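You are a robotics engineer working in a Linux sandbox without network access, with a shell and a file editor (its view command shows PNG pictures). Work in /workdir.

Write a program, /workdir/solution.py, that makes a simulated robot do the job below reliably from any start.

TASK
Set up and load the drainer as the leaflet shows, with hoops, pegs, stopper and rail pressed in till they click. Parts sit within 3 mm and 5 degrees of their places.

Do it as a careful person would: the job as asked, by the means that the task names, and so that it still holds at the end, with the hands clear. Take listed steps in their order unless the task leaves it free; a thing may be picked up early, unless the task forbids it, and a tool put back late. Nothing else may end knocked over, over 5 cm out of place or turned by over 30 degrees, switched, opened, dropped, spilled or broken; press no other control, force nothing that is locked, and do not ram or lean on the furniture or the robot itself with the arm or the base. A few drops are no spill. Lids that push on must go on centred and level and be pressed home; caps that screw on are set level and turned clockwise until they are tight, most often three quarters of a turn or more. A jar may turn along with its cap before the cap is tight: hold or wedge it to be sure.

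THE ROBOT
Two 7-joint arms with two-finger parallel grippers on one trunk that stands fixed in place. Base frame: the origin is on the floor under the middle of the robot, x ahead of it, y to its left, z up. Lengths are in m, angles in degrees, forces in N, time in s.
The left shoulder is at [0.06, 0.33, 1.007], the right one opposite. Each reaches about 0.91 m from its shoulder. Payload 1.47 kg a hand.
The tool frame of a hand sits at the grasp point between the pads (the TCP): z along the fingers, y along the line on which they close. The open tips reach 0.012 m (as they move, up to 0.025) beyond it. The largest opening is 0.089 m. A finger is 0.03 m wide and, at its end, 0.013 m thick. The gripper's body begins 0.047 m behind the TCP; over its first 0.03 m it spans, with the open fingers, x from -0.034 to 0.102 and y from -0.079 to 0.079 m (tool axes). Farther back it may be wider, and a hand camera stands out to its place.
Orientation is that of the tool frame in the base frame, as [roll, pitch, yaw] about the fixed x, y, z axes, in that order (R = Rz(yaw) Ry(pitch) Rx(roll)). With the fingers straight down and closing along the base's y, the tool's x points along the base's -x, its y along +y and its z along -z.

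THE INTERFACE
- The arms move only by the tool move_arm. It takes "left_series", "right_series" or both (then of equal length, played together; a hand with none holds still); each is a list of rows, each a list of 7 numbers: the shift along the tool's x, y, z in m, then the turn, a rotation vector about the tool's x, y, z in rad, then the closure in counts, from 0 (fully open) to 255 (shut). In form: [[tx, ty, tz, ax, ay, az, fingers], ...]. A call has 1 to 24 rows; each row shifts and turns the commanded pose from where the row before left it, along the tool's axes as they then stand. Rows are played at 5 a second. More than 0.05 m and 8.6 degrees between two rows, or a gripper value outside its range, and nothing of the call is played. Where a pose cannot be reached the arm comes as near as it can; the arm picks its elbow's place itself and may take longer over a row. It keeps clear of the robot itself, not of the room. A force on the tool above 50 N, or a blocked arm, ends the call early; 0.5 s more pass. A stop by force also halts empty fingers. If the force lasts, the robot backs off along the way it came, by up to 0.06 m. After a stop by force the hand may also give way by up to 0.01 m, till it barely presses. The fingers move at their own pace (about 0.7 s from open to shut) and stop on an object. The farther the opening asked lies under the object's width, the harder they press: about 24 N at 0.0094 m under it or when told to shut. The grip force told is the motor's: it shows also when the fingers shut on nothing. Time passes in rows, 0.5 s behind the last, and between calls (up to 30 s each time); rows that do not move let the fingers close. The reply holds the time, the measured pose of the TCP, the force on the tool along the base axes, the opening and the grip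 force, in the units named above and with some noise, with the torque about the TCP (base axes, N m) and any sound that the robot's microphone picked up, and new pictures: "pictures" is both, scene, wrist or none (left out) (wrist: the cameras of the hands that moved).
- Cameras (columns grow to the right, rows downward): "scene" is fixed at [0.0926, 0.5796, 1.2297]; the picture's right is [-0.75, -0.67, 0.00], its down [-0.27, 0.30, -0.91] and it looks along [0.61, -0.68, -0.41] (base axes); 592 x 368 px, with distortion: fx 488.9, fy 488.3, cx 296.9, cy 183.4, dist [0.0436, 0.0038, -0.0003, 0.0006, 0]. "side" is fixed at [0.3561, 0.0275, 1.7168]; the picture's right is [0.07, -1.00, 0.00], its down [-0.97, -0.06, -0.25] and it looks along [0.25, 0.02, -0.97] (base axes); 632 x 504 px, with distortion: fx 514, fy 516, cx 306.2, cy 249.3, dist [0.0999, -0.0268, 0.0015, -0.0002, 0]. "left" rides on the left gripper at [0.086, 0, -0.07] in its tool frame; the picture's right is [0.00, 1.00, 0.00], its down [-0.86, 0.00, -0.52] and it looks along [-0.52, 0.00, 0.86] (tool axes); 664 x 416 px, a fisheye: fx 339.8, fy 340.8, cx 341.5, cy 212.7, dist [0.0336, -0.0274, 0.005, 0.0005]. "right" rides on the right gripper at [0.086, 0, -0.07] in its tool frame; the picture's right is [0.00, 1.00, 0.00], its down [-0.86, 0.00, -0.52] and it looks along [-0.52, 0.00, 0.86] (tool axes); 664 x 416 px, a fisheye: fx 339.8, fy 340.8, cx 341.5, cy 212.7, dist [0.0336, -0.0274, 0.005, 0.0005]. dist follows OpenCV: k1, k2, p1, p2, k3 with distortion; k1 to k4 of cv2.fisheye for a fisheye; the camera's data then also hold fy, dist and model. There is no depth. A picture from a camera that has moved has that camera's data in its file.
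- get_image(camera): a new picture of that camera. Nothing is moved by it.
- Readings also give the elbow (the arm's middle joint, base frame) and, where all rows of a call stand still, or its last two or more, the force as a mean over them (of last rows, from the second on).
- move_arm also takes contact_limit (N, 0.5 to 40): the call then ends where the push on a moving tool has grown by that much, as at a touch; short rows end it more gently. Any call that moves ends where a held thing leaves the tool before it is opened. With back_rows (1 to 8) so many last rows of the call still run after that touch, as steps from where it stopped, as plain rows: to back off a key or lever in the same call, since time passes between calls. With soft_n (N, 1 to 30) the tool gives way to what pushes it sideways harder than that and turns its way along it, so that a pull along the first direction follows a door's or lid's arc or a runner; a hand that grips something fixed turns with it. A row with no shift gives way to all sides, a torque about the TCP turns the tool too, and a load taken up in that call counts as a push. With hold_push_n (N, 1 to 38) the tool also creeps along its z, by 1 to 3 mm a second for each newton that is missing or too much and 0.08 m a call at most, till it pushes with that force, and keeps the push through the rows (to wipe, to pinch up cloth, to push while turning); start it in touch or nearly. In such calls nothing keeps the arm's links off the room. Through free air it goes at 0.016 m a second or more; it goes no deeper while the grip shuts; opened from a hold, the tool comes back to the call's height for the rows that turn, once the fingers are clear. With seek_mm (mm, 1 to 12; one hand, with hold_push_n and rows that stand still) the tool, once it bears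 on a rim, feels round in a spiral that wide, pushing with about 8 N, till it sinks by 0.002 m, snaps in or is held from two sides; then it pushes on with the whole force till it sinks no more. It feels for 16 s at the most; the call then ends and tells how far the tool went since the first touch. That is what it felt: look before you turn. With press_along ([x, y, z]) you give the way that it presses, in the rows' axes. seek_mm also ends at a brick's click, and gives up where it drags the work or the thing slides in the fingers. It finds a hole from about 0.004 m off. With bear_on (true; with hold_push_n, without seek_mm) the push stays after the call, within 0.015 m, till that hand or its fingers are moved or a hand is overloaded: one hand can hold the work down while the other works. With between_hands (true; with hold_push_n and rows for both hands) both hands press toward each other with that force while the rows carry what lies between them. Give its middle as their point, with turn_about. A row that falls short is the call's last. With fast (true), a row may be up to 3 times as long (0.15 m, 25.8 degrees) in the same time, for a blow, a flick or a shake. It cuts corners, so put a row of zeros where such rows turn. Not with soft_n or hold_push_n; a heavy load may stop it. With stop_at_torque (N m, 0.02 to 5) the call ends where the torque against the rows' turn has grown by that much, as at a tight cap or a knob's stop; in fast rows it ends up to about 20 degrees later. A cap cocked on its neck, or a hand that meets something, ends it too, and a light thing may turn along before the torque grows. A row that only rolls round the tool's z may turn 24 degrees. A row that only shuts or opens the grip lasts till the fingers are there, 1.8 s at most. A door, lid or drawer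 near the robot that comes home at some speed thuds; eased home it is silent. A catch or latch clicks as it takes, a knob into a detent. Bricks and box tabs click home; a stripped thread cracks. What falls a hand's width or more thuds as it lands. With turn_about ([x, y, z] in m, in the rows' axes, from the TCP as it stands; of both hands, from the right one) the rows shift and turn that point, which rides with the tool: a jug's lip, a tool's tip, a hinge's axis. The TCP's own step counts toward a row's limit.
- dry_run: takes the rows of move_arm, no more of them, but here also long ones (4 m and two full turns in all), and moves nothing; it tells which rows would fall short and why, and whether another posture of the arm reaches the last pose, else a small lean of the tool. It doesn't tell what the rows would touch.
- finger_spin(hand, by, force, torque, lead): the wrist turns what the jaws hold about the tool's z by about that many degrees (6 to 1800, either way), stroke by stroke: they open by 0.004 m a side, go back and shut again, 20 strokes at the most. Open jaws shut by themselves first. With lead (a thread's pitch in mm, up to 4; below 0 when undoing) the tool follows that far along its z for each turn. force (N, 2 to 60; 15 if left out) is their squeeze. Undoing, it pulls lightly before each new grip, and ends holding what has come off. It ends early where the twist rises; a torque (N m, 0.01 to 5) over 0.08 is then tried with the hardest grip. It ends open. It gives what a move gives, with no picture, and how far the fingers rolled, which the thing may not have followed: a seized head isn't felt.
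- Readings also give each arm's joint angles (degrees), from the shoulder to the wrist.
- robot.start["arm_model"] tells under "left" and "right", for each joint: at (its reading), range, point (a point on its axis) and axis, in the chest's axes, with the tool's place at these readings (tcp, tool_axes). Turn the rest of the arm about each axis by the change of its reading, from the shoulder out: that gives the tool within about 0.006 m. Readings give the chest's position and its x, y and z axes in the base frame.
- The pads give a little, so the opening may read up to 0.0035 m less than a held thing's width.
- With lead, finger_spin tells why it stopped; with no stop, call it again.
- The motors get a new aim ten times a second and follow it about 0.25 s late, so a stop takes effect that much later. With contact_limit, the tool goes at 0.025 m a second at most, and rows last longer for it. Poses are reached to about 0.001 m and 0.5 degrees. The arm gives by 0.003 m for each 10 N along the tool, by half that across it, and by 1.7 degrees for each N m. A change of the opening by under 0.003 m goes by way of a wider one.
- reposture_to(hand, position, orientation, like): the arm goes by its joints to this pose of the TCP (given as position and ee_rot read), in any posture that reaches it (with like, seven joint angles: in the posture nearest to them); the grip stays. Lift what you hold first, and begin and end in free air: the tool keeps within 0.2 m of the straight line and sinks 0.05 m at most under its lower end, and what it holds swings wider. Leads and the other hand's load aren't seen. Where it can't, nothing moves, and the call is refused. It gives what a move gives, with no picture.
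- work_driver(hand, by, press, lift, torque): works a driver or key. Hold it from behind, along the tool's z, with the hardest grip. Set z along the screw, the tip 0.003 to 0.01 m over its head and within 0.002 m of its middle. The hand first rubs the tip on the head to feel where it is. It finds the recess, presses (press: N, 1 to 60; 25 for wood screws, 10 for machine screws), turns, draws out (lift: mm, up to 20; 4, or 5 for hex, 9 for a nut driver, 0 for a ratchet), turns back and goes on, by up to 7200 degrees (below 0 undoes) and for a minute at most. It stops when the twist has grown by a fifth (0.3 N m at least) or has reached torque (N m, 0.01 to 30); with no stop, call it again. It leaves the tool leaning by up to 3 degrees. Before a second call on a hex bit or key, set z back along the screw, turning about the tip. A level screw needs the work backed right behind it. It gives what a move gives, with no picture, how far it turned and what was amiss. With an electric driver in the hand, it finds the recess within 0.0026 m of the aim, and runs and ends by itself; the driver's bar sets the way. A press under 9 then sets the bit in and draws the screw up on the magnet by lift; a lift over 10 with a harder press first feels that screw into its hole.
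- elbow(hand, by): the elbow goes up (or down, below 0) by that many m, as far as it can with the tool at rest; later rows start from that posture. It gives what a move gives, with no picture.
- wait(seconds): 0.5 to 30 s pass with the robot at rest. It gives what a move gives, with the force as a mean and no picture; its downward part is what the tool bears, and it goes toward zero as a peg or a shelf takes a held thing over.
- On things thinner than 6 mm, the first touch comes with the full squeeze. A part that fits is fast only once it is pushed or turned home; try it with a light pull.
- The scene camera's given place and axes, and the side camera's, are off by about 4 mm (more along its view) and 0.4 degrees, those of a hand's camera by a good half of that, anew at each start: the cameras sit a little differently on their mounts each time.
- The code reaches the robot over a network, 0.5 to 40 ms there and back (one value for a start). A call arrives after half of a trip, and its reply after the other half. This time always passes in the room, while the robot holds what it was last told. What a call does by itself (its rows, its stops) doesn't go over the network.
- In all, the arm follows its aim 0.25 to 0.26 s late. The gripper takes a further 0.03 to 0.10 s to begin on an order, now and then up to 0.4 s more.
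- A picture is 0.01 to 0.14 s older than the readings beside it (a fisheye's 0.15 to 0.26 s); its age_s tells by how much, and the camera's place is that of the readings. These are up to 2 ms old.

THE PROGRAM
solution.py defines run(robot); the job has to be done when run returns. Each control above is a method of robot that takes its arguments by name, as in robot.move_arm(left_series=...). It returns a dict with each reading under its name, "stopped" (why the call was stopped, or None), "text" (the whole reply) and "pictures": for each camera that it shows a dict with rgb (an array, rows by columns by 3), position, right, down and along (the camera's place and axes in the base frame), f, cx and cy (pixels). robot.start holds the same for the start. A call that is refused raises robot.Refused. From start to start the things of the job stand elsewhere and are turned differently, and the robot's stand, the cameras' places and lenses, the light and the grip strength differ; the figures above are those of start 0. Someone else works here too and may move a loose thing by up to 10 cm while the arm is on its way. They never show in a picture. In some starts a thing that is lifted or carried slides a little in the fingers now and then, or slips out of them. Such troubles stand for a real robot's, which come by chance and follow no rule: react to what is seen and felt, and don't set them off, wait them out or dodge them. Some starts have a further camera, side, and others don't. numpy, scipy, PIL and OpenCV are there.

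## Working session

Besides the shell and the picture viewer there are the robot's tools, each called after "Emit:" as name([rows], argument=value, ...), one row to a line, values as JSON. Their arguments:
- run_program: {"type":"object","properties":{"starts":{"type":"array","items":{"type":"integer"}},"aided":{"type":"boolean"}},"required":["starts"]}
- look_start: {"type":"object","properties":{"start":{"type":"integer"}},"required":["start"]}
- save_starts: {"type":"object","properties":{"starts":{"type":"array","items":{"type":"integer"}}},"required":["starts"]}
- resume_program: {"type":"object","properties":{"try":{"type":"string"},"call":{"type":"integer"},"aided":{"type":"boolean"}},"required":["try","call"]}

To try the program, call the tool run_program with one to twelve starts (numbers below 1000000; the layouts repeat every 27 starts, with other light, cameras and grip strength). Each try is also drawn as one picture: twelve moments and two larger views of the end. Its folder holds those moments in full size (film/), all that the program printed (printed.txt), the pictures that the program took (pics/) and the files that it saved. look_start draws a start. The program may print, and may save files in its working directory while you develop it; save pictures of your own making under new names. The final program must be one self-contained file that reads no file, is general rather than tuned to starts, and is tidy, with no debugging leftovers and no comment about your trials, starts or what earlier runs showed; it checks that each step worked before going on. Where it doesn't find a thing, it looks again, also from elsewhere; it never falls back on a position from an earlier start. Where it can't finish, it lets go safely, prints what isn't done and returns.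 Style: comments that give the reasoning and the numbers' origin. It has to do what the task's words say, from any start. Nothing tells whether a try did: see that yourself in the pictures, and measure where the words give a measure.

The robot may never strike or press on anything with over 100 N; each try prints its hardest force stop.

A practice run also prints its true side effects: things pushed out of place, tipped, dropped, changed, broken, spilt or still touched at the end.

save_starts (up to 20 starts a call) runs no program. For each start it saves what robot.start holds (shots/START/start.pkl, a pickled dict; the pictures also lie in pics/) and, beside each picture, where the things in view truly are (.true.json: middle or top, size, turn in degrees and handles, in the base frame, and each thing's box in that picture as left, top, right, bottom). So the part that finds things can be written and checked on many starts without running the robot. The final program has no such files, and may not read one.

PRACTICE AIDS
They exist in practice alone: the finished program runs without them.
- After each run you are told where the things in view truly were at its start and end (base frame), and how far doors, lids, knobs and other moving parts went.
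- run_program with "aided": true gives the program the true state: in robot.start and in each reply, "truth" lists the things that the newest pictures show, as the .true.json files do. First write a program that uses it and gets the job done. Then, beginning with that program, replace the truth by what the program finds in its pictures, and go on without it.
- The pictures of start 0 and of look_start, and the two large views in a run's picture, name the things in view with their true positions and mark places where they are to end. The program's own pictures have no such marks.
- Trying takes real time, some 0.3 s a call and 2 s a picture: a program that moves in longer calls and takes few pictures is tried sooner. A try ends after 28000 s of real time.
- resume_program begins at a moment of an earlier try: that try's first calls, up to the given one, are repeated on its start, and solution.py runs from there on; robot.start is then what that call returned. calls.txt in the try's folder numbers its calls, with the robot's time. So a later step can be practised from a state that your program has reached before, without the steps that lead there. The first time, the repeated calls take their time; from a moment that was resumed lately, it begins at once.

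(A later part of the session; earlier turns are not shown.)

```bash
cd /workdir; cat src/6_job*
```

```text
# ---------------------------------------------------------------- finding things

# Where the left camera stands, the point on the table that it looks at, and
# the heading of its picture's top; mirrored for the right. The headings differ
# so that an error in a camera's mount cannot pass for a shift of the base.
SURVEY = [((0.53, 0.10, 1.05), (0.66, 0.04), -140), ((0.75, 0.04, 1.05), (0.68, 0.02), -60),
          ((0.79, 0.27, 1.04), (0.72, 0.23), 0), ((0.60, 0.38, 1.06), (0.65, 0.28), 60)]
# Tall things first: once known, they explain what they hide and what looks like the others.
PARTS = [(SAUCERS, 2), (GLASSES, 2), (RAILS, 1), (HOOPS, 3), (CUPS, 1), (PEGS, 2), (DIVIDERS, 1), (STOPPERS, 1)]
GOOD_MATCH = 0.5            # a part in its true pose gets 0.6 to 0.9; its look-alikes seldom get 0.5
SURE_MATCH = 0.8
RESTING = doubt((3, 3, 1), (1, 1, 3)), 8    # how far off a guess is for a thing that stands square
LEVEL = 0.01                # the doubt in the tilt of what lies flat on the table


class Finder(Mover):
    """Finds the things, and keeps track of them."""

    def __init__(self, robot):
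        super().__init__(robot)
        self.holders = {}       # thing -> what it has been put into

    def all_of(self, kind):
        return [thing for thing in self.things if thing.kind is kind]

    def survey(self):
        """Find the base, calibrate both cameras on it, then find the board and the parts."""
        start = [View(self.robot.start["pictures"][arm.side]["rgb"], arm, self.hands()) for arm in self.arms]
        views = []
        for shift in (0, -0.08):
            for arm, side in zip(self.arms, (1, -1)):
                for eye, target, heading in SURVEY:
                    camera = aimed(np.add(eye, (shift, 0, -shift)) * (1, side, 1),
                                   (target[0], target[1] * side, 0.75), heading * side)
                    tool = camera @ inverse(arm.mount)
                    postures, strains = arm.postures(tool)
                    self.travel(arm, tool, postures[np.argmin(strains + effort(postures, arm.joints))])
                    views += self.look(arm)
            if self.calibrate(start, views):
                break
        else:
            raise Trouble("the base and the parts board are nowhere to be seen")
        corners = apply(self.board.pose, BOARD.corners)
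        search = Search(views, corners.min(0) - 0.06, corners.max(0) + 0.06, 2 * MM)
        for kind, count in PARTS:
            self.admit(self.candidates(kind, search, kind.stances[:1], (0, -BOARD_THICKNESS), count + 6, RESTING),
                       views, count)
        for kind, count in PARTS:
            for _ in range(count - len(self.all_of(kind))):
                # Not as it is usually laid out: have a closer look where its colour and edges are likeliest.
                guesses = search.guesses(kind, kind.stances, self.board.pose[2:3, 3])
                likeliest = next(filter(self.is_free, (Thing(kind, guess) for guess in guesses)), self.board)
                self.seek(kind, likeliest.middle)

    def calibrate(self, start, views):
        """The base is large and rich in edges, so it shows how the cameras really sit."""
        search, mounts = Search(views, (0.4, -0.6), (0.95, 0.6), 5 * MM), [arm.mount for arm in self.arms]
        for guess in search.guesses(TRAY, TRAY.stances, np.arange(0.70, 0.81, 0.01))[:5]:
            base = Thing(TRAY, guess)
            fit({base: doubt(6, (LEVEL, LEVEL, 2))}, views, [], 14)
            for window in (12, 5):
                found = fit({base: doubt(3, (LEVEL, LEVEL, 1))}, start + views, [], window, self.arms)
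            if match(found) > 0.6:
                boards = [Thing(PARTS_BOARD, guess) for guess in
                          search.guesses(PARTS_BOARD, [UPRIGHT], [base.pose[2, 3]])[:3]]
                self.board = max(boards, key=lambda board: match(
                    fit({board: doubt((5, 5, 0.05), (LEVEL, LEVEL, 1.5))}, views, [base], 14)))
                self.things, self.room = [base, self.board], [Thing(SURROUNDINGS, self.board.pose)]
                return True
            for arm, mount in zip(self.arms, mounts):
                arm.mount = mount
        return False

    def is_free(self, thing):
        """Whether a pose is possible: not inside the board, nor in or on the very spot of a known thing."""
        core, slab = apply(thing.pose, thing.kind.core), np.array([*BOARD_HALF, 100]) * MM
        corners = apply(inverse(self.board.pose) @ thing.pose, thing.shape.corners)
        return not (inside(corners, 5 * MM - slab, slab * (1, 1, 0) - 5 * MM).any()
                    or any(t.shape.nearest(apply(inverse(t.pose), core), MM) < -2 * MM
                           or t.kind is thing.kind and np.linalg.norm(t.middle - thing.middle) < 10 * MM
                           for t in self.things))

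    def merit(self, thing, views, *stages):
        """Fit a guess, in stages of (doubt, window); tells how well edges and colour bear it out, or 0."""
        for spread, window in stages:
            edges = match(fit({thing: spread}, views, self.things, window))
        colour = tint(thing, views, self.things)
        # A saucer's only colour is a thin blue rim.
        pale = colour < (0.12 if thing.kind is SAUCERS else 0.24)
        return 0 if pale or edges < GOOD_MATCH or not self.is_free(thing) else edges * np.sqrt(colour)

    def candidates(self, kind, search, stances, heights, count, *stages):
        """The likeliest things of a kind in a search, fitted: (merit, thing). Heights are mm above the board."""
        guesses = search.guesses(kind, stances, self.board.pose[2, 3] + np.array(heights) * MM)
        things = itertools.islice(filter(self.is_free, (Thing(kind, guess) for guess in guesses)), count)
        return [(self.merit(thing, search.views, *stages), thing) for thing in things]

    def admit(self, candidates, views, count):
        """Add up to count of the candidates to what is known, the best first; gives them."""
        added = []
        for merit, thing in sorted(candidates, key=lambda candidate: -candidate[0]):
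            if merit and len(added) < count and self.merit(thing, views, (doubt(0.7, 0.7), 4)):
                added.append(thing)
                self.things.append(thing)
        return added

    def identify(self, kind, views, spot):
        """Look for a thing in the views of a spot, however it may lie or lean; gives it, or None."""
        fine, coarse = (Search(views, spot - 0.15, spot + 0.15, cell) for cell in (2 * MM, 4 * MM))
        found = self.candidates(kind, fine, kind.stances, (-BOARD_THICKNESS, 0, FLOOR), 8, RESTING, (doubt(2, 3), 6))
        if max((merit for merit, _ in found), default=0) < 0.62:
            found += self.candidates(kind, coarse, kind.askew(), (-10, 2, 14, 30), 30, (doubt(6, 8), 18), (doubt(2, 3), 8))
        return (self.admit(found, views, 1) or [None])[0]

    def look_round(self, spot, count=3):
        """Pictures of a spot on the table from different sides, by the hands that are free."""
        points = spot + lattice((-0.07, 0, 0.07), (-0.07, 0, 0.07), (0,))
        points[:, 2] = self.board.pose[2, 3] + 0.03
        views = []
        for _ in range(count):
            choices = {arm: self.vantage(arm, points, None, unlike(views, spot)) for arm in self.arms if not arm.load}
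            arm = min(choices, key=lambda a: choices[a][0])
            if np.isfinite(choices[arm][0]):
                self.travel(arm, *choices[arm][1:])
                views += self.look(arm)
        return views

    def seek(self, kind, *likely):
        """Look for a thing: at the likely spots, then all along the board. Gives it, or None."""
        spots = apply(self.board.pose, lattice((0.27, 0, -0.27), (0.06, -0.08), (0,)))
        for spot in [*likely, *sorted(spots, key=lambda spot: sum(np.linalg.norm(spot - near) for near in likely))]:
            thing = self.identify(kind, self.look_round(spot), spot)
            if thing:
                return thing
        return None

    def put(self, thing, place):
        """Give a thing a new pose; what it holds goes along."""
        for part in [part for part, holder in self.holders.items() if holder is thing]:
            self.put(part, place @ inverse(thing.pose) @ part.pose)
        thing.pose = place

    def confirm(self, thing, views, guesses):
        """Refit a thing from each guess (pose, doubt, window); tells whether the views bear one out.

        The likeliest guess comes first. A bolder one can always be bent to fit
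        a little better, so it has to win by a clear margin: two readings at least.
        """
        first, best, needed = thing.pose, None, 0
        for thing.pose, spread, window in guesses:
            expected = length(traces([thing], views, self.things))
            found = fit({thing: spread}, views, self.things, window)
            score = match(found) + 0.2 * tint(thing, views, self.things)
            if match(found) > GOOD_MATCH and length(found) > 0.6 * expected and score > needed:
                best, needed = thing.pose, score + max(0.04, 2 / length(found))
                if match(found) > SURE_MATCH:
                    break
        thing.pose = first
        if best is not None:
            self.put(thing, best)
        return best is not None

    def still_there(self, thing, views):
        """Whether a thing rests about where it is thought to."""
        if thing.kind is TRAY:
            spreads = doubt((1.5, 1.5, 0.1), (LEVEL, LEVEL, 1)), doubt((6, 6, 0.1), (LEVEL, LEVEL, 4))
        else:
            spreads = doubt((1, 1, 0.4), (0.5, 0.5, 1.5)), doubt((5, 5, 1.5), (3, 3, 6))
        known = thing.pose
        guesses = [(known, spreads[0], 8), (known, spreads[1], 24)]
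        if thing in self.shaken:        # unclicked, it can lean by 7 degrees in its socket
            plumb = pose(spin(swing(known[:3, 2], EZ)) @ known[:3, :3], known[:3, 3])
            guesses += [(plumb @ about(EY, lean), doubt(1, 2), 12) for lean in (-7, 0, 7)]
        there = self.confirm(thing, views, guesses)
        # The survey's ten views place the base to 0.2 mm, two views only to 0.6 mm: a small change is their error.
        if thing.kind is TRAY and apart(known, thing.pose)[0] < 1.8 * MM and apart(known, thing.pose)[1] < 0.7:
            self.put(thing, known)
        return there

    def find_again(self, thing, *likely):
        """Look for a thing that is not where it should be."""
        parts = [part for part in self.holders if part is not thing and self.root(part) is thing]
        self.things = [t for t in self.things if t is not thing and t not in parts]
        self.holders.pop(thing, None)
        found = self.seek(thing.kind, thing.middle, *likely)
        if found:
            self.put(thing, found.pose)
            self.things[self.things.index(found)] = thing
            self.things += parts

    def root(self, thing):
        return self.root(self.holders[thing]) if thing in self.holders else thing

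    def audit(self, views, but):
        """Make sure that no loose thing in full view has been moved by someone else."""
        for thing in list(self.things):
            if thing in (but, self.board) or thing in self.holders:
                continue
            found = traces([thing], views, self.things)
            if length(found) > 10 and match(found) < 0.25 and not self.still_there(thing, views):
                self.find_again(thing)
                raise Trouble(f"the {thing.kind.name} was not where it had been")


# ---------------------------------------------------------------- the job

SEATED = 4 * MM     # nearer its seat than this, a part is in; on a rim it is 8 mm or more above


class Step:
    """One part to be put in its place.

    place is its pose in the frame of its holder, whose axes serve for the rest.
    entry lists the offsets (mm) by which it gets there: at the first it is
    measured, well clear of everything, and from the last it goes straight down.
    within (mm) is how closely it must be aimed along x and y. Once it is in,
    it settles by sag and can lie off by play (mm along, degrees about the axes).
    It is let go `drop` mm above its seat.
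    """

    def __init__(self, kind, holder, place, entry, within, play=(0.4, 0.4), sag=np.eye(4), drop=0):
        self.kind, self.holder, self.place, self.clicks = kind, holder, place, kind in CLICKING
        self.entry, self.within, self.play, self.sag = np.array(entry) * MM, np.array(within) * MM, play, sag
        self.drop, self.part, self.failures = drop * MM, None, 0


def on_floor(spot):
    return at(*np.array([*spot, FLOOR]) * MM)


def socket(kind, spot, depth):
    return Step(kind, TRAY, on_floor(spot), [(0, 0, depth + 16), (0, 0, depth + 3)], (0.6, 0.6))


def leaflet():
    """The leaflet's steps 2 to 9; step 1 is the base as it stands."""
    return ([socket(HOOPS, slot, 12) for slot in HOOP_SLOTS]
            + [socket(PEGS, spot, 12) for spot in PEG_SOCKETS]
            + [socket(STOPPERS, DRAIN, 8), socket(RAILS, RAIL_SLOT, 12)]
            # The hook has 1.5 mm of play either way, and half a newton sideways on the top bar unclicks the
            # rail. So the cup comes down well off the bars and moves over last, with its 13 mm lip just above.
            # Let go, it swings about its hook till it rests on the lower bar.
            + [Step(CUPS, RAILS, at(-21.5 * MM, 0, 27 * MM), [(-12, 0, 36), (-2.5, 0, 29), (-2.5, 0, 17), (0, 0, 16)],
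                    (0.35, 0.8), ((0.6, 2, 0.4), (0.2, 0.6, 0.4)), at(z=0.085) @ about(EY, -1.5) @ at(z=-0.085)),
               # The divider's foot meets the cup's mouth 81 mm, and its ribs 76 mm, above its seat.
               Step(DIVIDERS, CUPS, at(-5.5 * MM, 0, 4 * MM), [(0, 0, 100), (0, 0, 85), (0, 0, 80)],
                    (0.6, 0.3), ((1, 0.6, 0.7), (0.6, 1, 1)), drop=20)]
            # A saucer stands on the two ledges, its back 1.7 mm from a hoop. The one farther
            # from the pegs goes first, as the hand leans toward the pegs.
            + [Step(SAUCERS, TRAY, at((x - 7.3) * MM, 0, 81.4 * MM) @ about(EY, 90), [(0, 0, 82), (0, 0, 68)],
                    (0.5, 1), ((1.5, 0.4, 0.3), (0.3, 2, 1.5))) for x in (-95, -65)]
            + [Step(GLASSES, TRAY, on_floor(spot), [(0, 0, 75), (0, 0, 18)], (0.7, 0.7), ((1.5, 1.5, 0.3), 0.3))
               for spot in PEG_SOCKETS])


class Job(Finder):
    """Carries out the leaflet."""

    def __init__(self, robot):
        super().__init__(robot)
        self.steps = leaflet()

    def holder_of(self, step):
        holders = self.all_of(step.holder) or [self.seek(step.holder)]
        if not holders[0]:
            raise Trouble(f"the {step.holder.name} is nowhere to be seen")
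        return holders[0]

    def goal_of(self, step):
        """The pose that the part is aimed at, and the holder's axes."""
        place = self.holder_of(step).pose
        return place @ step.place, place[:3, :3]
< truncated lines 275-368 >
... it sits exactly on its seat
            self.put(thing, goal)
        return good

    def check(self, step, views):
        """Make sure that a part sits in its place; a doubt is settled by two more pictures."""
        thing = step.part
        if self.locate(step, views):
            return
        views = views + self.look_round(thing.middle, 2)
        if self.locate(step, views):
            return
        there = self.still_there(thing, views)
        if step.clicks:
            self.fast.discard(thing)
            self.shaken.add(thing)
        if not (there and step.kind is RAILS):
            step.part = None
        if not there:
            self.find_again(thing)
        raise Trouble(f"the {thing.kind.name} does not sit in its place")

    def review(self):
        """Look at the drainer from three sides and check the rail and the load, for one part may nudge another."""
        views = self.look_round(self.holder_of(self.steps[0]).middle)
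        self.find_base(views)
        for step in self.steps:
            if step.part and (step.kind is RAILS or not step.clicks):
                self.check(step, views)

    def check_holders(self, step, views):
        """Make sure of the base, and of the parts that are to carry this one."""
        if step.holder is TRAY:
            return self.find_base(views)
        below = next(other for other in self.steps if other.kind is step.holder)
        self.check_holders(below, views)
        self.check(below, views)

    def height_left(self, arm, step):
        return arm.load.pose[2, 3] - self.goal_of(step)[0][2, 3]

    def aim(self, arm, step, aside):
        """Bring the held thing to the end of its entry, aside of it the way it fits tightest; tells whether it is there."""
        goal, axes = self.goal_of(step)
        final = shifted(arm.load.twin_of(goal) @ inverse(arm.hold), aside * axes[:, np.argmin(step.within)])
        stations = shifted(final, step.entry[1:] @ axes.T)
        return not (any(arm.feel(shifted(station, 2 * MM * EZ)) for station in stations)
                    or arm.steady(stations[-1], axes / (*step.within, 1.2 * MM)))

    def land(self, arm, step):
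        """Let the held thing down till it bears; tells whether it got in."""
        # Short rows where it enters and where it lands, for the arm stops 0.25 s late.
        top = step.entry[-1, 2] / MM
        heights = top - np.r_[np.arange(1, 13, 0.9), np.arange(15, 120, 3.5)]
        heights = np.r_[heights[heights > 5], np.arange(3.6, -6.1, -1.2)]
        arm.play(shifted(arm.aim, (heights[:, None] - top) * MM * EZ), contact_limit=2.5 if step.clicks else 2)
        if step.clicks and self.height_left(arm, step) > SEATED:
            # It stands on the socket's rim. A harder push than this would turn it between the pads.
            arm.command(np.zeros((5, 6)), hold_push_n=4, seek_mm=3, press_along=(-arm.pose[2, :3]).tolist())
        return self.height_left(arm, step) < SEATED and (not step.clicks or self.press(arm))

    def sink(self, arm, step, height, force):
        """Let the held thing down to a height above its seat; gives the height that it has then.

        Every row scatters the tool anew, so near the rail they are as few as can be.
        """
        way = (height - self.height_left(arm, step)) * self.goal_of(step)[1][:, 2]
        arm.play(line(arm.aim, shifted(arm.aim, way), 0.03), contact_limit=force)
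        return self.height_left(arm, step)

    def hang(self, arm, step):
        """Let the cup down to a millimetre above the bar: to bear on it would pry at the rail."""
        height = self.sink(arm, step, 0.9 * MM, 3)
        if 1.6 * MM < height < SEATED:
            height = self.sink(arm, step, 1.0 * MM, 3)
        return height < SEATED

    def slide_in(self, arm, step):
        """Set the divider into its groove and guide it down, but for the end: on the cup's floor it would pry too."""
        entered = self.sink(arm, step, 67 * MM, 2) < 72 * MM
        if entered:
            self.sink(arm, step, step.drop, 2)
        return entered

    def press(self, arm):
        """Press the held part home; tells whether it clicked. It takes 8 to 10 N, and slips at 20."""
        for force in (13, 18):
            if arm.load not in self.fast:
                arm.play(line(arm.aim, shifted(arm.aim, -0.028 * EZ), 2.5 * MM), contact_limit=force)
        return arm.load in self.fast

    def reseat(self, step):
        """Click the rail home again, whatever hangs on it, with shut finger tips on the outer edge of its foot.

        Leaning out by 25 degrees, the hand clears the hook and the tray's rim.
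        A push at 20 degrees passes through the seat, so it does not pry.
        """
        seat, axes = self.goal_of(step)
        edge = at(6 * MM, 0, 15.7 * MM) @ about(EY, 25) @ DOWN @ at(x=7 * MM, z=-tip_reach(0))
        outside = at(0.03, 0, 0.05) @ edge @ at(z=-0.02)
        arm = min(self.arms, key=lambda arm: arm.postures(seat @ edge)[1].min())
        postures, strains = arm.postures(seat @ outside)
        self.travel(arm, seat @ outside, postures[np.argmin(strains)])
        arm.jaws(0)
        self.find_base(self.look(arm))
        seat, axes = self.goal_of(step)
        near, push = seat @ edge @ at(z=-8 * MM), axes @ about(EY, 20)[:3, 2]
        for _ in range(4):
            if step.part in self.shaken and not (arm.feel(near) or arm.steady(near, np.eye(3) / MM)):
                arm.play(line(arm.aim, shifted(arm.aim, -0.03 * push), 2.5 * MM), contact_limit=18)
                arm.move(line(arm.aim, arm.aim @ at(z=-0.01), 4 * MM))
        arm.move(line(arm.aim, seat @ outside, 0.02))
        # Unclicked, it could not stand upright under the cup: then the pop was a false alarm.
        if (step.part in self.shaken and step.part in self.holders.values()
                and self.locate(step, self.look_round(step.part.middle, 2))):
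            self.shaken.remove(step.part)
            self.fast.add(step.part)
        if step.part in self.shaken:
            step.part = None
            raise Trouble("the rail will not click where it stands")
        self.put(step.part, seat)
        self.review()

    def set_down(self, arm, step):
        """Set the held thing down in the place over which it is, and check it."""
        lower = {CUPS: self.hang, DIVIDERS: self.slide_in}.get(step.kind, self.land)
        for aside in (0, 0.7, -0.7, 0, 1.3, -1.3):
            self.watch(arm, self.goal_of(step)[1][:, 1] * (step.holder is CUPS))
            views = self.look(*self.arms)
            if not self.find_in_hand(arm, views):
                raise Trouble(f"the {step.kind.name} cannot be made out in the hand")
            self.check_holders(step, views)
            above, unclicked = arm.pose, self.shaken - {arm.load}
            if self.aim(arm, step, aside * MM) and self.shaken - {arm.load} == unclicked and lower(arm, step):
                break
            arm.move(line(arm.aim, shifted(arm.aim, (above - arm.aim)[2, 3] * EZ), 0.03))
            arm.move(line(arm.aim, above, 0.01))
            if self.shaken - {arm.load} != unclicked:
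                raise Trouble(f"the {step.kind.name} has unclicked a part")
        else:
            raise Trouble(f"the {step.kind.name} will not go into its place")
        step.part, self.holders[arm.load] = arm.load, self.holder_of(step)
        arm.let_go(arm.width + SPARE_TO_LEAVE)
        self.leave(arm)
        views = self.look(*self.arms)
        if self.shaken - unclicked:
            raise Trouble("a part has come unclicked")
        self.check_holders(step, views)
        self.check(step, views)

    def free_places(self, thing, count):
        """Poses in which a thing can rest on the board with the most room round it. A saucer needs its rack."""
        if thing.kind is SAUCERS:
            racks = self.board.pose @ pose(place=lattice(SAUCER_RACKS, (60,), (0,)) * MM) @ SAUCERS.stances[0]
            return np.array([rack @ twin for rack in racks for twin in SAUCERS.twins if not any(
                t is not thing and np.linalg.norm(t.middle - apply(rack, SAUCER.middle)) < 0.03 for t in self.things)])
        spots = self.board.pose @ pose(place=lattice(np.arange(-0.26, 0.27, 0.02), np.arange(-0.08, 0.03, 0.02), (0,)))
        points = np.vstack([apply(t.pose, t.shape.points) for t in self.things if t is not thing])
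        points = points[points[:, 2] > self.board.pose[2, 3] + 3 * MM]
        room = np.array([np.linalg.norm(points[:, :2] - spot[:2, 3], axis=1).min() for spot in spots])
        places = []
        for _ in range(count):
            spot = spots[np.argmax(room)]
            room[apart(spots, spot)[0] < 0.08] = 0
            stances = thing.kind.stances[:1 if thing.kind in (CUPS, GLASSES) else 2]
            places += [spot @ about(EZ, heading) @ stance for stance in stances for heading in range(0, 360, 30)]
        places, others = np.array(places), [t for t in self.obstacles(thing)]
        return places[gaps(thing.shape, shifted(places, 5 * MM * EZ), others, 4 * MM) >= 4 * MM]

    def pick_up(self, step):
        """Take the part for a step in a grip that will do for its place; gives the arm, if it holds it."""
        loose = [t for t in self.all_of(step.kind) if all(t is not s.part for s in self.steps)] or [self.seek(step.kind)]
        if not loose[0]:
            raise Trouble(f"no {step.kind.name} is to be seen")
        loose = [t for t in loose if t.misfit(self.goal_of(step)[0])[0] < 0.02] or loose    # one that is there goes first
        plans = {thing: self.plan(thing, *self.ends_of(step)) for thing in loose}
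        plans = {thing: grip for thing, grip in plans.items() if grip}
        if not plans:
            return self.turn_round(loose[0], step)
        thing = min(plans, key=lambda t: plans[t].cost)
        self.fetch(thing, plans[thing])
        return plans[thing].arm

    def in_the_way(self, step):
        """What later steps have put on or against the place of this one, in their order."""
        later = dict.fromkeys(s.kind for s in self.steps[self.steps.index(step):] if not (s.clicks or s.kind is step.kind))
        pile = [Thing(step.kind, self.goal_of(step)[0])]
        for thing in [t for kind in later for t in self.all_of(kind) if t in self.holders]:
            if gaps(thing.shape, thing.pose[None], pile, 0.012)[0] < 0.012:
                pile.append(thing)
        return pile[1:]

    def take_away(self, thing):
        """Take a loaded part off the drainer again. An unclicked part leans under it, so both are found anew."""
        views = self.look_round(thing.middle, 2)
        for part in [*self.shaken, *(t for t in self.all_of(CUPS) if t in self.holders), thing]:
            self.still_there(part, views)
        self.move_aside(thing, self.free_places(thing, 3))

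    def do(self, step):
        """One try at a step."""
        arm, pile = next((arm for arm in self.arms if arm.load), None), self.in_the_way(step)
        if arm and (pile or step.part or arm.load.kind is not step.kind):
            self.lay_down(arm, self.free_places(arm.load, 3))
        elif step.part:
            self.reseat(step)
        elif pile:
            self.take_away(pile[-1])
        elif arm := arm or self.pick_up(step):
            self.carry(arm, *self.ends_of(step))
            self.set_down(arm, step)

    def turn_round(self, thing, step):
        """No single grip serves both ends: lay the thing down so that one does."""
        places, lies, extra = self.free_places(thing, 2), thing.pose, []
        for thing.pose in places:
            onward = self.plan(thing, *self.ends_of(step))
            extra.append(onward.cost if onward else np.inf)
        thing.pose, extra = lies, np.array(extra)
        good = extra < extra.min(initial=np.inf) + 2
        self.move_aside(thing, places[good], extra[good])

    def move_aside(self, thing, places, extra=0.0):
        grip = len(places) and self.plan(thing, places, self.lift_for(thing), extra)
        if not grip:
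            raise Trouble(f"no grip on the {thing.kind.name} is within reach")
        self.fetch(thing, grip)
        self.lay_down(grip.arm, places)

    def lift_for(self, thing):
        """How far above the board a carry ends; a saucer must clear its 65 mm rack."""
        return (0.085 if thing.kind is SAUCERS else 0.025) * EZ

    def lay_down(self, arm, places):
        """Put the held thing on the board, in the easiest of the places."""
        thing, lift = arm.load, self.lift_for(arm.load)
        place = self.carry(arm, places, lift)
        self.watch(arm)
        self.find_in_hand(arm, self.look(*self.arms))
        final = thing.twin_of(place) @ inverse(arm.hold)
        arm.steady(shifted(final, lift - 0.012 * EZ), np.eye(3) / (0.6 * MM, 0.6 * MM, 2 * MM))
        arm.feel(shifted(final, 6 * MM * EZ)) or arm.play(line(arm.aim, shifted(final, -0.01 * EZ), 1.5 * MM), contact_limit=2.5)
        arm.let_go(arm.width + SPARE_TO_LEAVE)
        self.leave(arm)

    def recover(self, patience):
        """Find what a hand has lost, and lay down what it has held through more troubles than patience."""
        for arm in self.arms:
            thing = arm.load
            if thing and arm.has_lost_it():
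                arm.let_go(arm.width)
                arm.play(line(arm.aim, shifted(arm.aim, 0.05 * EZ)))
                self.find_again(thing, arm.taken_from)
            elif thing and arm.troubles > patience:
                self.lay_down(arm, self.free_places(thing, 3))

    def next_step(self):
        """The first step whose part is not, or no longer, in its place. Only the rail is clicked again where it stands."""
        for step in self.steps:
            if step.part not in self.holders or step.part in self.shaken and step.kind is not RAILS:
                step.part = None
        return next((step for step in self.steps if not step.part or step.part in self.shaken), None)

    def work(self):
        self.survey()
        for _ in range(6 * len(self.steps)):
            step = self.next_step()
            if step and step.failures > 7:
                return
            try:
                self.recover(1)
                if not step:
                    return self.review()
                self.do(step)
            except Trouble as trouble:
                print(f"{step.kind.name if step else 'review'}: {trouble}")
                if step:
                    step.failures += 1
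                for arm in self.arms:
                    arm.troubles += 1

    def finish(self):
        self.recover(-1)
        for arm in self.arms:
            self.park(arm)


def run(robot):
    job = Job(robot)
    for stage in (job.work, job.finish):
        try:
            stage()
        except Trouble as trouble:
            print(trouble)
    undone = [step.kind.name for step in job.steps if not step.part]
    print("Not done: " + ", ".join(undone) if undone else "The drainer is set up and loaded.")
```

```bash
cd /workdir; sed -n 272,372p src/6_job.py
```

```text
        """The pose that the part is aimed at, and the holder's axes."""
        place = self.holder_of(step).pose
        return place @ step.place, place[:3, :3]

    def ends_of(self, step):
        """The poses in which the part may be let go, and the offset from them at which it is measured."""
        goal, axes = self.goal_of(step)
        return shifted(goal, step.drop * EZ) @ step.kind.twins, axes @ step.entry[0] - step.drop * EZ

    def fetch(self, thing, grip):
        """Look at the thing once more from close by, then grip it."""
        arm, planned = grip.arm, thing.pose
        self.travel(arm, hover_over(thing.pose @ inverse(grip.hold)), grip.posture)
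        arm.jaws(grip.width + grip.spare)
        views = self.look(arm)
        if not self.still_there(thing, views):
            arm.jaws(1)
            self.find_again(thing)
            raise Trouble(f"the {thing.kind.name} was not where it had been")
        self.audit(views, thing)
        tool = thing.pose @ inverse(grip.hold)
        if thing.misfit(planned)[0] > 4 * MM or thing.misfit(planned)[1] > 6:
            raise Trouble(f"the {thing.kind.name} has shifted")
        touched = (arm.feel(tool @ at(z=-BACK_OFF)) or arm.feel(tool @ at(z=-4 * MM))
                   or arm.steady(tool, np.eye(3) / (0.8 * MM, 0.8 * MM, 1.2 * MM)))
        if grip.depth < 2.5 * MM and not touched:   # no more than the error in height: the tips feel for the board
            arm.feel(tool @ at(z=2 * MM))
        if touched and apart(arm.pose, tool)[0] > 2.5 * MM:
            self.blocked.append(tool)
            self.leave(arm)
            raise Trouble(f"the hand met something on its way to the {thing.kind.name}")
        arm.jaws(0)
        # The pads give, so the opening may read up to 3.5 mm under the part's width.
        if not max(grip.width - 4 * MM, 1.2 * MM) < arm.width < grip.width + 3 * MM:
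            arm.jaws(grip.width + grip.spare)
            self.leave(arm)
            raise Trouble(f"the fingers did not close well on the {thing.kind.name}")
        self.holders.pop(thing, None)
        arm.take(thing, shifted(grip.hold, (inverse(arm.pose) @ tool)[:3, 3] * (1, 0, 1)))   # the pads centre it along y
        # Holders are up to 8 mm deep and fit closely, so the thing is eased out.
        arm.move(line(arm.aim, shifted(arm.aim, 12 * MM * EZ), 4.1 * MM))

    def leave(self, arm):
        back = arm.pose @ at(z=-BACK_OFF)
        arm.move(np.concatenate([line(arm.pose, back, 9 * MM), line(back, shifted(back, RISE * EZ), 0.025)]))

    def watch(self, arm, tight=np.zeros(3)):
        """Bring the other arm to where its camera sees what this one holds.

        A slide or a turn between the pads shows best from along the line on which
        they close, and a holder that can move from across the way of the tight fit.
        """
        thing, observer = arm.load, self.other(arm)
        points = apply(thing.pose, thing.shape.points[::len(thing.shape.points) // 60])
        cost, tool, posture = self.vantage(observer, points, thing,
                                           lambda rays: 4 * (1 - np.abs(rays @ arm.pose[:3, 1])) + 4 * (rays @ tight) ** 2)
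        if np.isfinite(cost) and apart(observer.pose, tool)[0] > MM:
            self.travel(observer, tool, posture)

    def find_in_hand(self, arm, views):
        """Find out how the held thing sits; tells whether it could be made out.

        It can slide and turn between the pads, but they centre and square it
        better than a camera can see. Only a saucer's curved wall has some play.
        """
        thing, axes = arm.load, arm.pose[:3, :3]
        pads = arm.pose @ at(z=0.015)
        lever, play = thing.middle - pads[:3, 3], 0.7 if thing.kind is SAUCERS else 0.01
        near, far = (doubt((shift, play, shift), (play * turn, turn, play * turn), axes, lever)
                     for shift, turn in ((0.8, 1.0), (3, 4)))
        downhill = axes[2, 1] * axes[:, 1] - EZ
        slid = [shifted(pads @ about(EY, turn) @ inverse(pads) @ thing.pose, drop * MM * downhill)
                for drop, turn in ((0, 0), (7, 0), (0, 9), (0, -9), (14, 0), (4, 20), (4, -20))]
        seen = (self.confirm(thing, views, [(thing.pose, near, 8)] + [(place, far, 18) for place in slid])
                or self.confirm(thing, views, [(thing.pose, doubt(3, 4, axes, lever), 18)]))
        arm.hold = inverse(arm.pose) @ thing.pose
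        return seen

    def find_base(self, views):
        base = self.holder_of(self.steps[0])
        if not self.still_there(base, views):
            self.find_again(base)
            raise Trouble("the base is not where it had been")

    def locate(self, step, views):
        """Refit a part that has been put in; tells whether it sits within the task's 3 mm and 5 degrees."""
        thing, (goal, axes) = step.part, self.goal_of(step)
        there = thing.twin_of(goal)
        # Its seat leaves it little play, and that steadies the fit. A rail that is unclicked leans.
        seated = [(there @ step.sag, doubt(*step.play, axes), 8)]
        if step.kind is RAILS:
            seated += [(there @ about(EY, lean), doubt(0.5, 1.2), 8) for lean in (-7.5, 7.5, -4, 4)]
        seen = (self.confirm(thing, views, seated)
                or self.confirm(thing, views, [(thing.pose, doubt(3, 3), 16), (there, doubt(6, 6), 24)]))
        distance, angle = thing.misfit(goal)
        good = seen and distance < 3 * MM and angle < (2.5 if step.clicks else 5)
        if good and step.clicks:        # then it sits exactly on its seat
            self.put(thing, goal)
        return good

    def check(self, step, views):
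```

```bash
cd /workdir; cat src/5_moves.py
```

```text
# ---------------------------------------------------------------- planning and moving

DOWN = about(EX, 180)       # fingers down, camera on the far side
BACK_OFF, RISE = 0.025, 0.045   # the hand leaves a grip along its fingers, then upward
SPARE_TO_TAKE, SPARE_TO_LEAVE = (12 * MM, 7 * MM), 7 * MM    # opening beyond the part's width
HEADROOM = 0.06             # a hand that holds something keeps that much higher
# How far the finger tips reach past the gripped point, and what a shallow grip costs.
DEPTHS = [(12 * MM, 0), (9 * MM, 0.1), (6 * MM, 0.3), (4 * MM, 0.6), (3 * MM, 0.9), (2 * MM, 1.4), (1 * MM, 2)]


def hover_over(tool):
    return shifted(tool @ at(z=-BACK_OFF), RISE * EZ)


def aimed(eyes, target, headings):
    """Camera poses at the eyes that look at the target; the picture's top points to the heading."""
    along = unit(np.asarray(target) - eyes)
    right = unit(np.cross(along, spin(np.radians(headings)[..., None] * EZ)[..., 0]))
    return pose(np.stack(np.broadcast_arrays(right, np.cross(along, right), along), -1), eyes)


def unlike(views, target):
    """A dislike of the directions from which a target has been seen: one view tells little of depth."""
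    seen = unit(np.array([view.camera[:3, 3] for view in views]).reshape(-1, 3) - target)
    return lambda rays: 3 * np.sum((rays @ seen.T) ** 4, 1)


def effort(a, b):
    """What it costs to go from one posture to another; a quarter turn of one joint costs 0.4."""
    return 0.16 * np.sum((a - b) ** 2, -1)


Grip = collections.namedtuple("Grip", "arm hold width spare depth cost posture")   # hold: the thing in the tool frame


class Mover:
    """Moves the two arms among the things that are known."""

    def __init__(self, robot):
        self.robot, self.board = robot, None
        self.arms = [Arm(robot, side, self.listen) for side in ("left", "right")]
        self.things, self.room = [], []
        self.fast, self.shaken = set(), set()   # parts that have clicked, and that may have come loose again
        self.blocked = []                       # grips on the way to which the hand met something

    def listen(self, reply):
        """A snap is a part going home, a pop one coming loose."""
        heard = " ".join(text for text in reply["text"].splitlines() if text.startswith("heard"))
        for sound in re.findall("snap|pop", heard):
            held = {arm.load for arm in self.arms if arm.load and arm.load.kind in CLICKING}
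            parts = held if held and sound == "snap" else self.suspects()
            if sound == "snap":
                self.fast |= parts
                self.shaken -= parts
            elif not parts & self.shaken:       # a suspect that was fast after all pops as it is gripped
                self.fast -= parts
                self.shaken |= parts

    def suspects(self):
        """The clicked parts that a hand may just have pushed, itself or through loose things; else the nearest."""
        clicked, found = self.fast | self.shaken, set()
        others = [thing for thing in self.things if thing.kind not in (TRAY, PARTS_BOARD)]
        pushers = [(arm.shape, arm.trail) for arm in self.arms]
        for shape, places in pushers:
            for thing in [t for t in others if gaps(shape, places, [t], 6 * MM).min() < 6 * MM]:
                others.remove(thing)
                if thing in clicked:
                    found.add(thing)
                else:
                    pushers.append((thing.shape, thing.pose[None]))
        return found or set(sorted(clicked, key=lambda part: min(
            gaps(shape, places, [part], 1.0).min() for shape, places in pushers))[:1])

    def other(self, arm):
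        return self.arms[arm is self.arms[0]]

    def obstacles(self, but=None):
        return [thing for thing in self.things + self.room if thing is not but]

    def route(self, arm, start, joints, goal, posture, hand, load=None, hold=None):
        """The lowest way up, across and down that is clear: its poses and postures, or None.

        On the way across the tool turns as it would if every joint went evenly
        to its new angle. That takes the way round that the joints' ranges allow.
        """
        step, turn, margin = (0.03, 6, 0.014) if load else (0.04, 7.5, 0.022)
        turns = arm.forward(np.linspace(joints, posture, 21))[0]
        count = int(max(apart(start, goal)[0] / step, 20 * apart(turns[:-1], turns[1:])[1].max() / turn)) + 2
        direct = pose(arm.forward(np.linspace(joints, posture, count))[0][:, :3, :3],
                      np.linspace(start[:3, 3], goal[:3, 3], count))
        direct[0], direct[-1] = start, goal
        obstacles = self.obstacles(load)
        for lift in (0, 0.02, 0.04, 0.06, 0.08, 0.10, 0.125, 0.15, 0.18, 0.22, 0.26):
            across = direct.copy()
            across[:, 2, 3] = np.maximum(direct[:, 2, 3], direct[:, 2, 3].min() + lift)
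            if gaps(hand, across, obstacles, margin).min() < margin:
                continue
            if load and gaps(load.shape, across @ hold, obstacles, margin).min() < margin:
                continue
            # The repeated poses at both corners keep the lagging arm from cutting them.
            path = np.concatenate([line(start, across[0], step, turn), across, across[-1:],
                                   line(across[-1], goal, step, turn)])
            track = arm.follow(path, joints)
            if track is None:
                return None
            if self.other(arm).load and arm.distance_to(self.other(arm), track) < 0:
                continue
            forearm = arm.balls(track)[:, :len(arm.FOREARM)].reshape(-1, 3)
            if all(t.shape.nearest(apply(inverse(t.pose), forearm), 0.08) >= 0.08 for t in obstacles):
                return path, track
        return None

    def make_way(self, arm, track):
        """Send the other arm away if this one would come within 3 cm of it."""
        if arm.distance_to(self.other(arm), track) < 0.03 and not self.other(arm).load:
            self.park(self.other(arm))

    def follow_route(self, arm, path, track):
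        self.make_way(arm, track)
        arm.move(path)

    def rest_pose(self, arm):
        """Before its own shoulder, well above the table and out of the other arm's way."""
        return at(0.42, np.sign(arm.pivots[0, 1]) * 0.42, 1.05) @ about(EY, -15) @ DOWN

    def way_for(self, arm, start, joints, goal, posture):
        """A route for the hand as it is now, with whatever it holds."""
        return self.route(arm, start, joints, goal, posture, arm.shape, arm.load, arm.hold)

    def park(self, arm):
        rest = self.rest_pose(arm)
        postures, strains = arm.postures(rest)
        way = self.way_for(arm, arm.pose, arm.joints, rest, postures[np.argmin(strains)])
        if way and arm.distance_to(self.other(arm), way[1]) > 0:
            arm.move(way[0])
        else:
            self.withdraw(arm)
            arm.reposture(rest, postures[np.argmin(strains)])

    def withdraw(self, arm):
        """Up and back toward the arm's place of rest, as far as it gets without turning the tool."""
        back, ways, obstacles = pose(arm.aim[:3, :3], self.rest_pose(arm)[:3, 3]), [], self.obstacles(arm.load)
        bodies = [(arm.shape, np.eye(4))] + ([(arm.load.shape, arm.hold)] if arm.load else [])
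        for height in np.array([1.0, 0.97, 0.94, 0.91, 0.88]) + HEADROOM * bool(arm.load):
            raised = shifted(arm.aim, max(height - arm.aim[2, 3], 0) * EZ)
            if not ways or all(gaps(shape, line(raised, back) @ hold, obstacles, 0.02).min() >= 0.02 for shape, hold in bodies):
                path = np.concatenate([line(arm.aim, raised), [raised], line(raised, back)])
                ways.append([arm.aim, *path[:len(arm.track(path, arm.joints))]])
        way = min(ways, key=lambda way: round(apart(way[-1], back)[0], 2))
        if apart(arm.aim, way[-1])[0] > 0.02:
            arm.play(np.array(way[1:]))

    def gates(self, arm, goal, posture):
        """Where a hand can set out from to reach a pose in about the given posture: (pose, joints).

        Rows cannot set the elbow. If it is wrong where the arm stands, the arm
        must first move by its joints, which it may do only well above the table.
        """
        way = self.way_for(arm, arm.pose, arm.joints, goal, posture)
        if way and np.degrees(np.abs(way[1][-1] - posture)).max() < 25:
            yield arm.pose, arm.joints
        shoulder, partner = arm.pivots[0], self.other(arm)
        outward = shoulder + 0.48 * unit((goal[:3, 3] - shoulder) * (1, 1, 0))
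        for x, y, _ in (outward, self.rest_pose(arm)[:3, 3], goal[:3, 3]):
            gate, joints = pose(goal[:3, :3], (x, y, max(goal[2, 3], 1.05 + HEADROOM * bool(arm.load)))), posture
            for station in line(goal, gate):
                joints = arm.solve(station, joints, 4)[0]
            if (np.isfinite(arm.strain(joints)) and not (partner.load and arm.distance_to(partner, joints) < 0.06)
                    and self.way_for(arm, gate, joints, goal, posture)):
                yield gate, joints

    def travel(self, arm, goal, posture):
        """Bring a hand to a pose, in about the given posture."""
        for gate, joints in self.gates(arm, goal, posture):
            if gate is not arm.pose:
                self.withdraw(arm)
                self.make_way(arm, np.linspace(arm.joints, joints, 20))
                if not arm.reposture(gate, joints):
                    continue
            way = self.way_for(arm, arm.pose, arm.joints, goal, posture)
            if way:
                return self.follow_route(arm, *way)
        raise Trouble(f"the {arm.side} arm finds no way")

    def clearance(self, tool, width, spare, thing):
        """How near the hand comes to other things at a grip: open on the way there, shut above it."""
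        rises = np.array([0, 0.02, 0.045, 0.08])[:, None] * EZ
        way_in = np.concatenate([[tool @ at(z=-BACK_OFF / 2)], shifted(tool @ at(z=-BACK_OFF), rises)])
        obstacles, least = self.obstacles(thing), 8 * MM
        for opening, places in ((width + spare, tool[None]), (width, shifted(tool, rises)), (width + spare, way_in)):
            if least > 0:
                least = gaps(hand_shape(round(opening / MM)), places, obstacles, least).min()
        return least

    def plan(self, thing, goals, lift, extra=0.0):
        """The best grip with which one arm can carry a thing to one of the goals, or None.

        lift is the offset from a goal at which the carrying ends; extra is a
        cost for each goal. Reach is worked out for all grips at once, the slower
        collision checks only for those that may still beat the best so far.
        """
        kind, options = thing.kind, []
        nominal = kind.frames @ at(z=-0.015)
        for arm in self.arms:
            first, before = arm.postures(thing.pose @ nominal)
            last, after = arm.postures(goals[:, None] @ nominal)
            costs = before[:, :, None] + after[:, :, None] + effort(first[:, :, None], last[:, :, None])
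            costs = costs.reshape(*costs.shape[:2], -1)
            least = costs.min(-1) + kind.costs + np.reshape(extra, (-1, 1))
            for k, g in np.argwhere(np.isfinite(least)):
                i, j = divmod(np.argmin(costs[k, g]), len(arm.SEEDS))
                options.append((least[k, g], arm, goals[k], g, first[g, i], last[k, g, j]))
        known = {}

        def squeeze(tool, width, spare):
            """What it costs to bring the hand that close to things; under 1 mm is too close."""
            key = (tool.round(4) + 0.0).tobytes(), width, spare
            if key not in known:
                tried = any(apart(tool, other)[0] < 0.01 and abs(tool[:3, 1] @ other[:3, 1]) > 0.93 for other in self.blocked)
                gap = 0 if tried else self.clearance(tool, width, spare, thing)
                known[key] = 1.5 * (1 - gap / (8 * MM)) ** 2 if gap > 1 * MM else np.inf
            return known[key]

        best, failures = None, 0
        for cost, arm, goal, g, first, last in sorted(options, key=lambda option: option[0]):
            bound, choice, width = best.cost - 0.05 if best else np.inf, None, kind.widths[g]
            if cost >= bound or failures > 25:
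                break
            for (depth, shallow), (narrow, spare) in itertools.product(DEPTHS, enumerate(SPARE_TO_TAKE)):
                hold = at(z=tip_reach(width) - depth) @ inverse(kind.frames[g])
                total = cost + shallow + 0.4 * narrow
                if total < bound:
                    total += squeeze(thing.pose @ inverse(hold), width, spare)
                if total < bound:
                    total += squeeze(goal @ inverse(hold), width, SPARE_TO_LEAVE)
                if total < bound and all(hand_shape(round((width + s) / MM)).nearest(apply(hold, kind.shape.points), MM)
                                         >= MM for s in (spare, SPARE_TO_LEAVE)):
                    bound, choice = total, Grip(arm, hold, width, spare, depth, total, None)
            if choice:
                tool = thing.pose @ inverse(choice.hold)
                first = arm.solve(tool, first, 6)[0]
                approach = arm.follow(line(tool, hover_over(tool)), first)
                if approach is not None and self.carriage(arm, tool, first, thing, choice.hold, width, goal, last, lift):
                    best = choice._replace(posture=approach[-1])
                else:
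                    failures += 1
        return best

    def carriage(self, arm, tool, joints, thing, hold, width, goal, posture, lift):
        """The route of a held thing to its place above the goal, if the arm can also finish from there."""
        final = goal @ inverse(hold)
        above = shifted(final, lift)
        way = self.route(arm, tool, joints, above, arm.solve(above, posture, 8)[0],
                         hand_shape(round(width / MM)), thing, hold)
        if way and arm.follow(np.concatenate([line(above, final), line(final, hover_over(final))]), way[1][-1]) is not None:
            return way
        return None

    def carry(self, arm, goals, lift):
        """Carry what the arm holds to above the easiest of the goals, by rows alone if it can; gives that goal."""
        finals = goals @ inverse(arm.hold)
        postures, strains = arm.postures(finals)
        costs = strains + effort(postures, arm.joints)
        least, choice = np.inf, None
        for k, seed in zip(*np.unravel_index(np.argsort(costs, None), costs.shape)):
            if costs[k, seed] >= least:
                break
            gap = self.clearance(finals[k], arm.width, SPARE_TO_LEAVE, arm.load)
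            total = costs[k, seed] + 1.5 * (1 - gap / (8 * MM)) ** 2
            if gap > -2 * MM and total < least:     # the last of the way is felt, so a graze does no harm
                way = self.carriage(arm, arm.pose, arm.joints, arm.load, arm.hold, arm.width, goals[k], postures[k, seed], lift)
                if total + 3 * (not way) < least:
                    least, choice = total + 3 * (not way), (k, seed, way)
        if not choice:
            raise Trouble(f"there is no way to carry the {arm.load.kind.name}")
        k, seed, way = choice
        if way:
            self.follow_route(arm, *way)
        else:
            above = shifted(finals[k], lift)
            self.travel(arm, above, arm.solve(above, postures[k, seed], 8)[0])
        return goals[k]

    def hands(self):
        return [(arm.shape, arm.pose) for arm in self.arms]

    def vantage(self, arm, points, but, dislike):
        """The best pose from which an arm's camera sees the points: (cost, tool, posture).

        dislike gives a cost for each direction in which the camera may stand.
        """
        target = points.mean(0)
        ways = [(about(EZ, heading) @ about(EY, slope))[:3, 2]
                for heading in range(0, 360, 20) for slope in (20, 40, 55, 70)]
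        eyes = target + np.concatenate([np.array(ways) * distance for distance in (0.24, 0.30, 0.38)])
        tools = aimed(eyes[:, None], target, np.arange(0, 360, 45)).reshape(-1, 4, 4) @ inverse(arm.mount)
        tools = tools[tools[:, 2, 2] < -0.3]
        postures, strains = arm.postures(tools)
        costs = 0.5 * strains + effort(postures, arm.joints) + 0.4      # 0.4: for moving at all
        postures = np.vstack([arm.joints, postures[np.arange(len(tools)), costs.argmin(1)]])
        tools, costs = np.concatenate([[arm.pose], tools]), np.r_[0, costs.min(1)]
        rays = (tools @ arm.mount)[:, :3, 3] - target
        costs += (np.linalg.norm(rays, axis=1) / 0.27) ** 2 + dislike(unit(rays))
        partner = self.other(arm)
        blockers = [(t.shape, t.pose) for t in self.things if t is not but]
        best = (np.inf, None, None)
        for i in np.argsort(costs):
            if costs[i] >= best[0]:
                break
            if partner.load and arm.distance_to(partner, postures[i]) < 0.025:
                continue
            if gaps(arm.shape, tools[i:i + 1], self.obstacles(), 0.03)[0] < 0.03:
                continue
            sight = Sight(arm, tools[i], [(arm.shape, tools[i]), (partner.shape, partner.pose)])
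            total = costs[i] + 7 * (1 - sight.shows(points, blockers).mean())
            if total < best[0] and (i == 0 or any(self.gates(arm, tools[i], postures[i]))):
                best = (total, tools[i], postures[i])
        return best

    def look(self, *arms):
        """A picture from each of the arms. A still row first: a picture is up to 0.26 s old."""
        reply = self.robot.move_arm(pictures="wrist", **{a.side + "_series": [[0] * 6 + [a.closure]] for a in arms})
        for arm in self.arms:
            arm.read(reply)
        self.listen(reply)
        return [View(reply["pictures"][arm.side]["rgb"], arm, self.hands()) for arm in arms]
```

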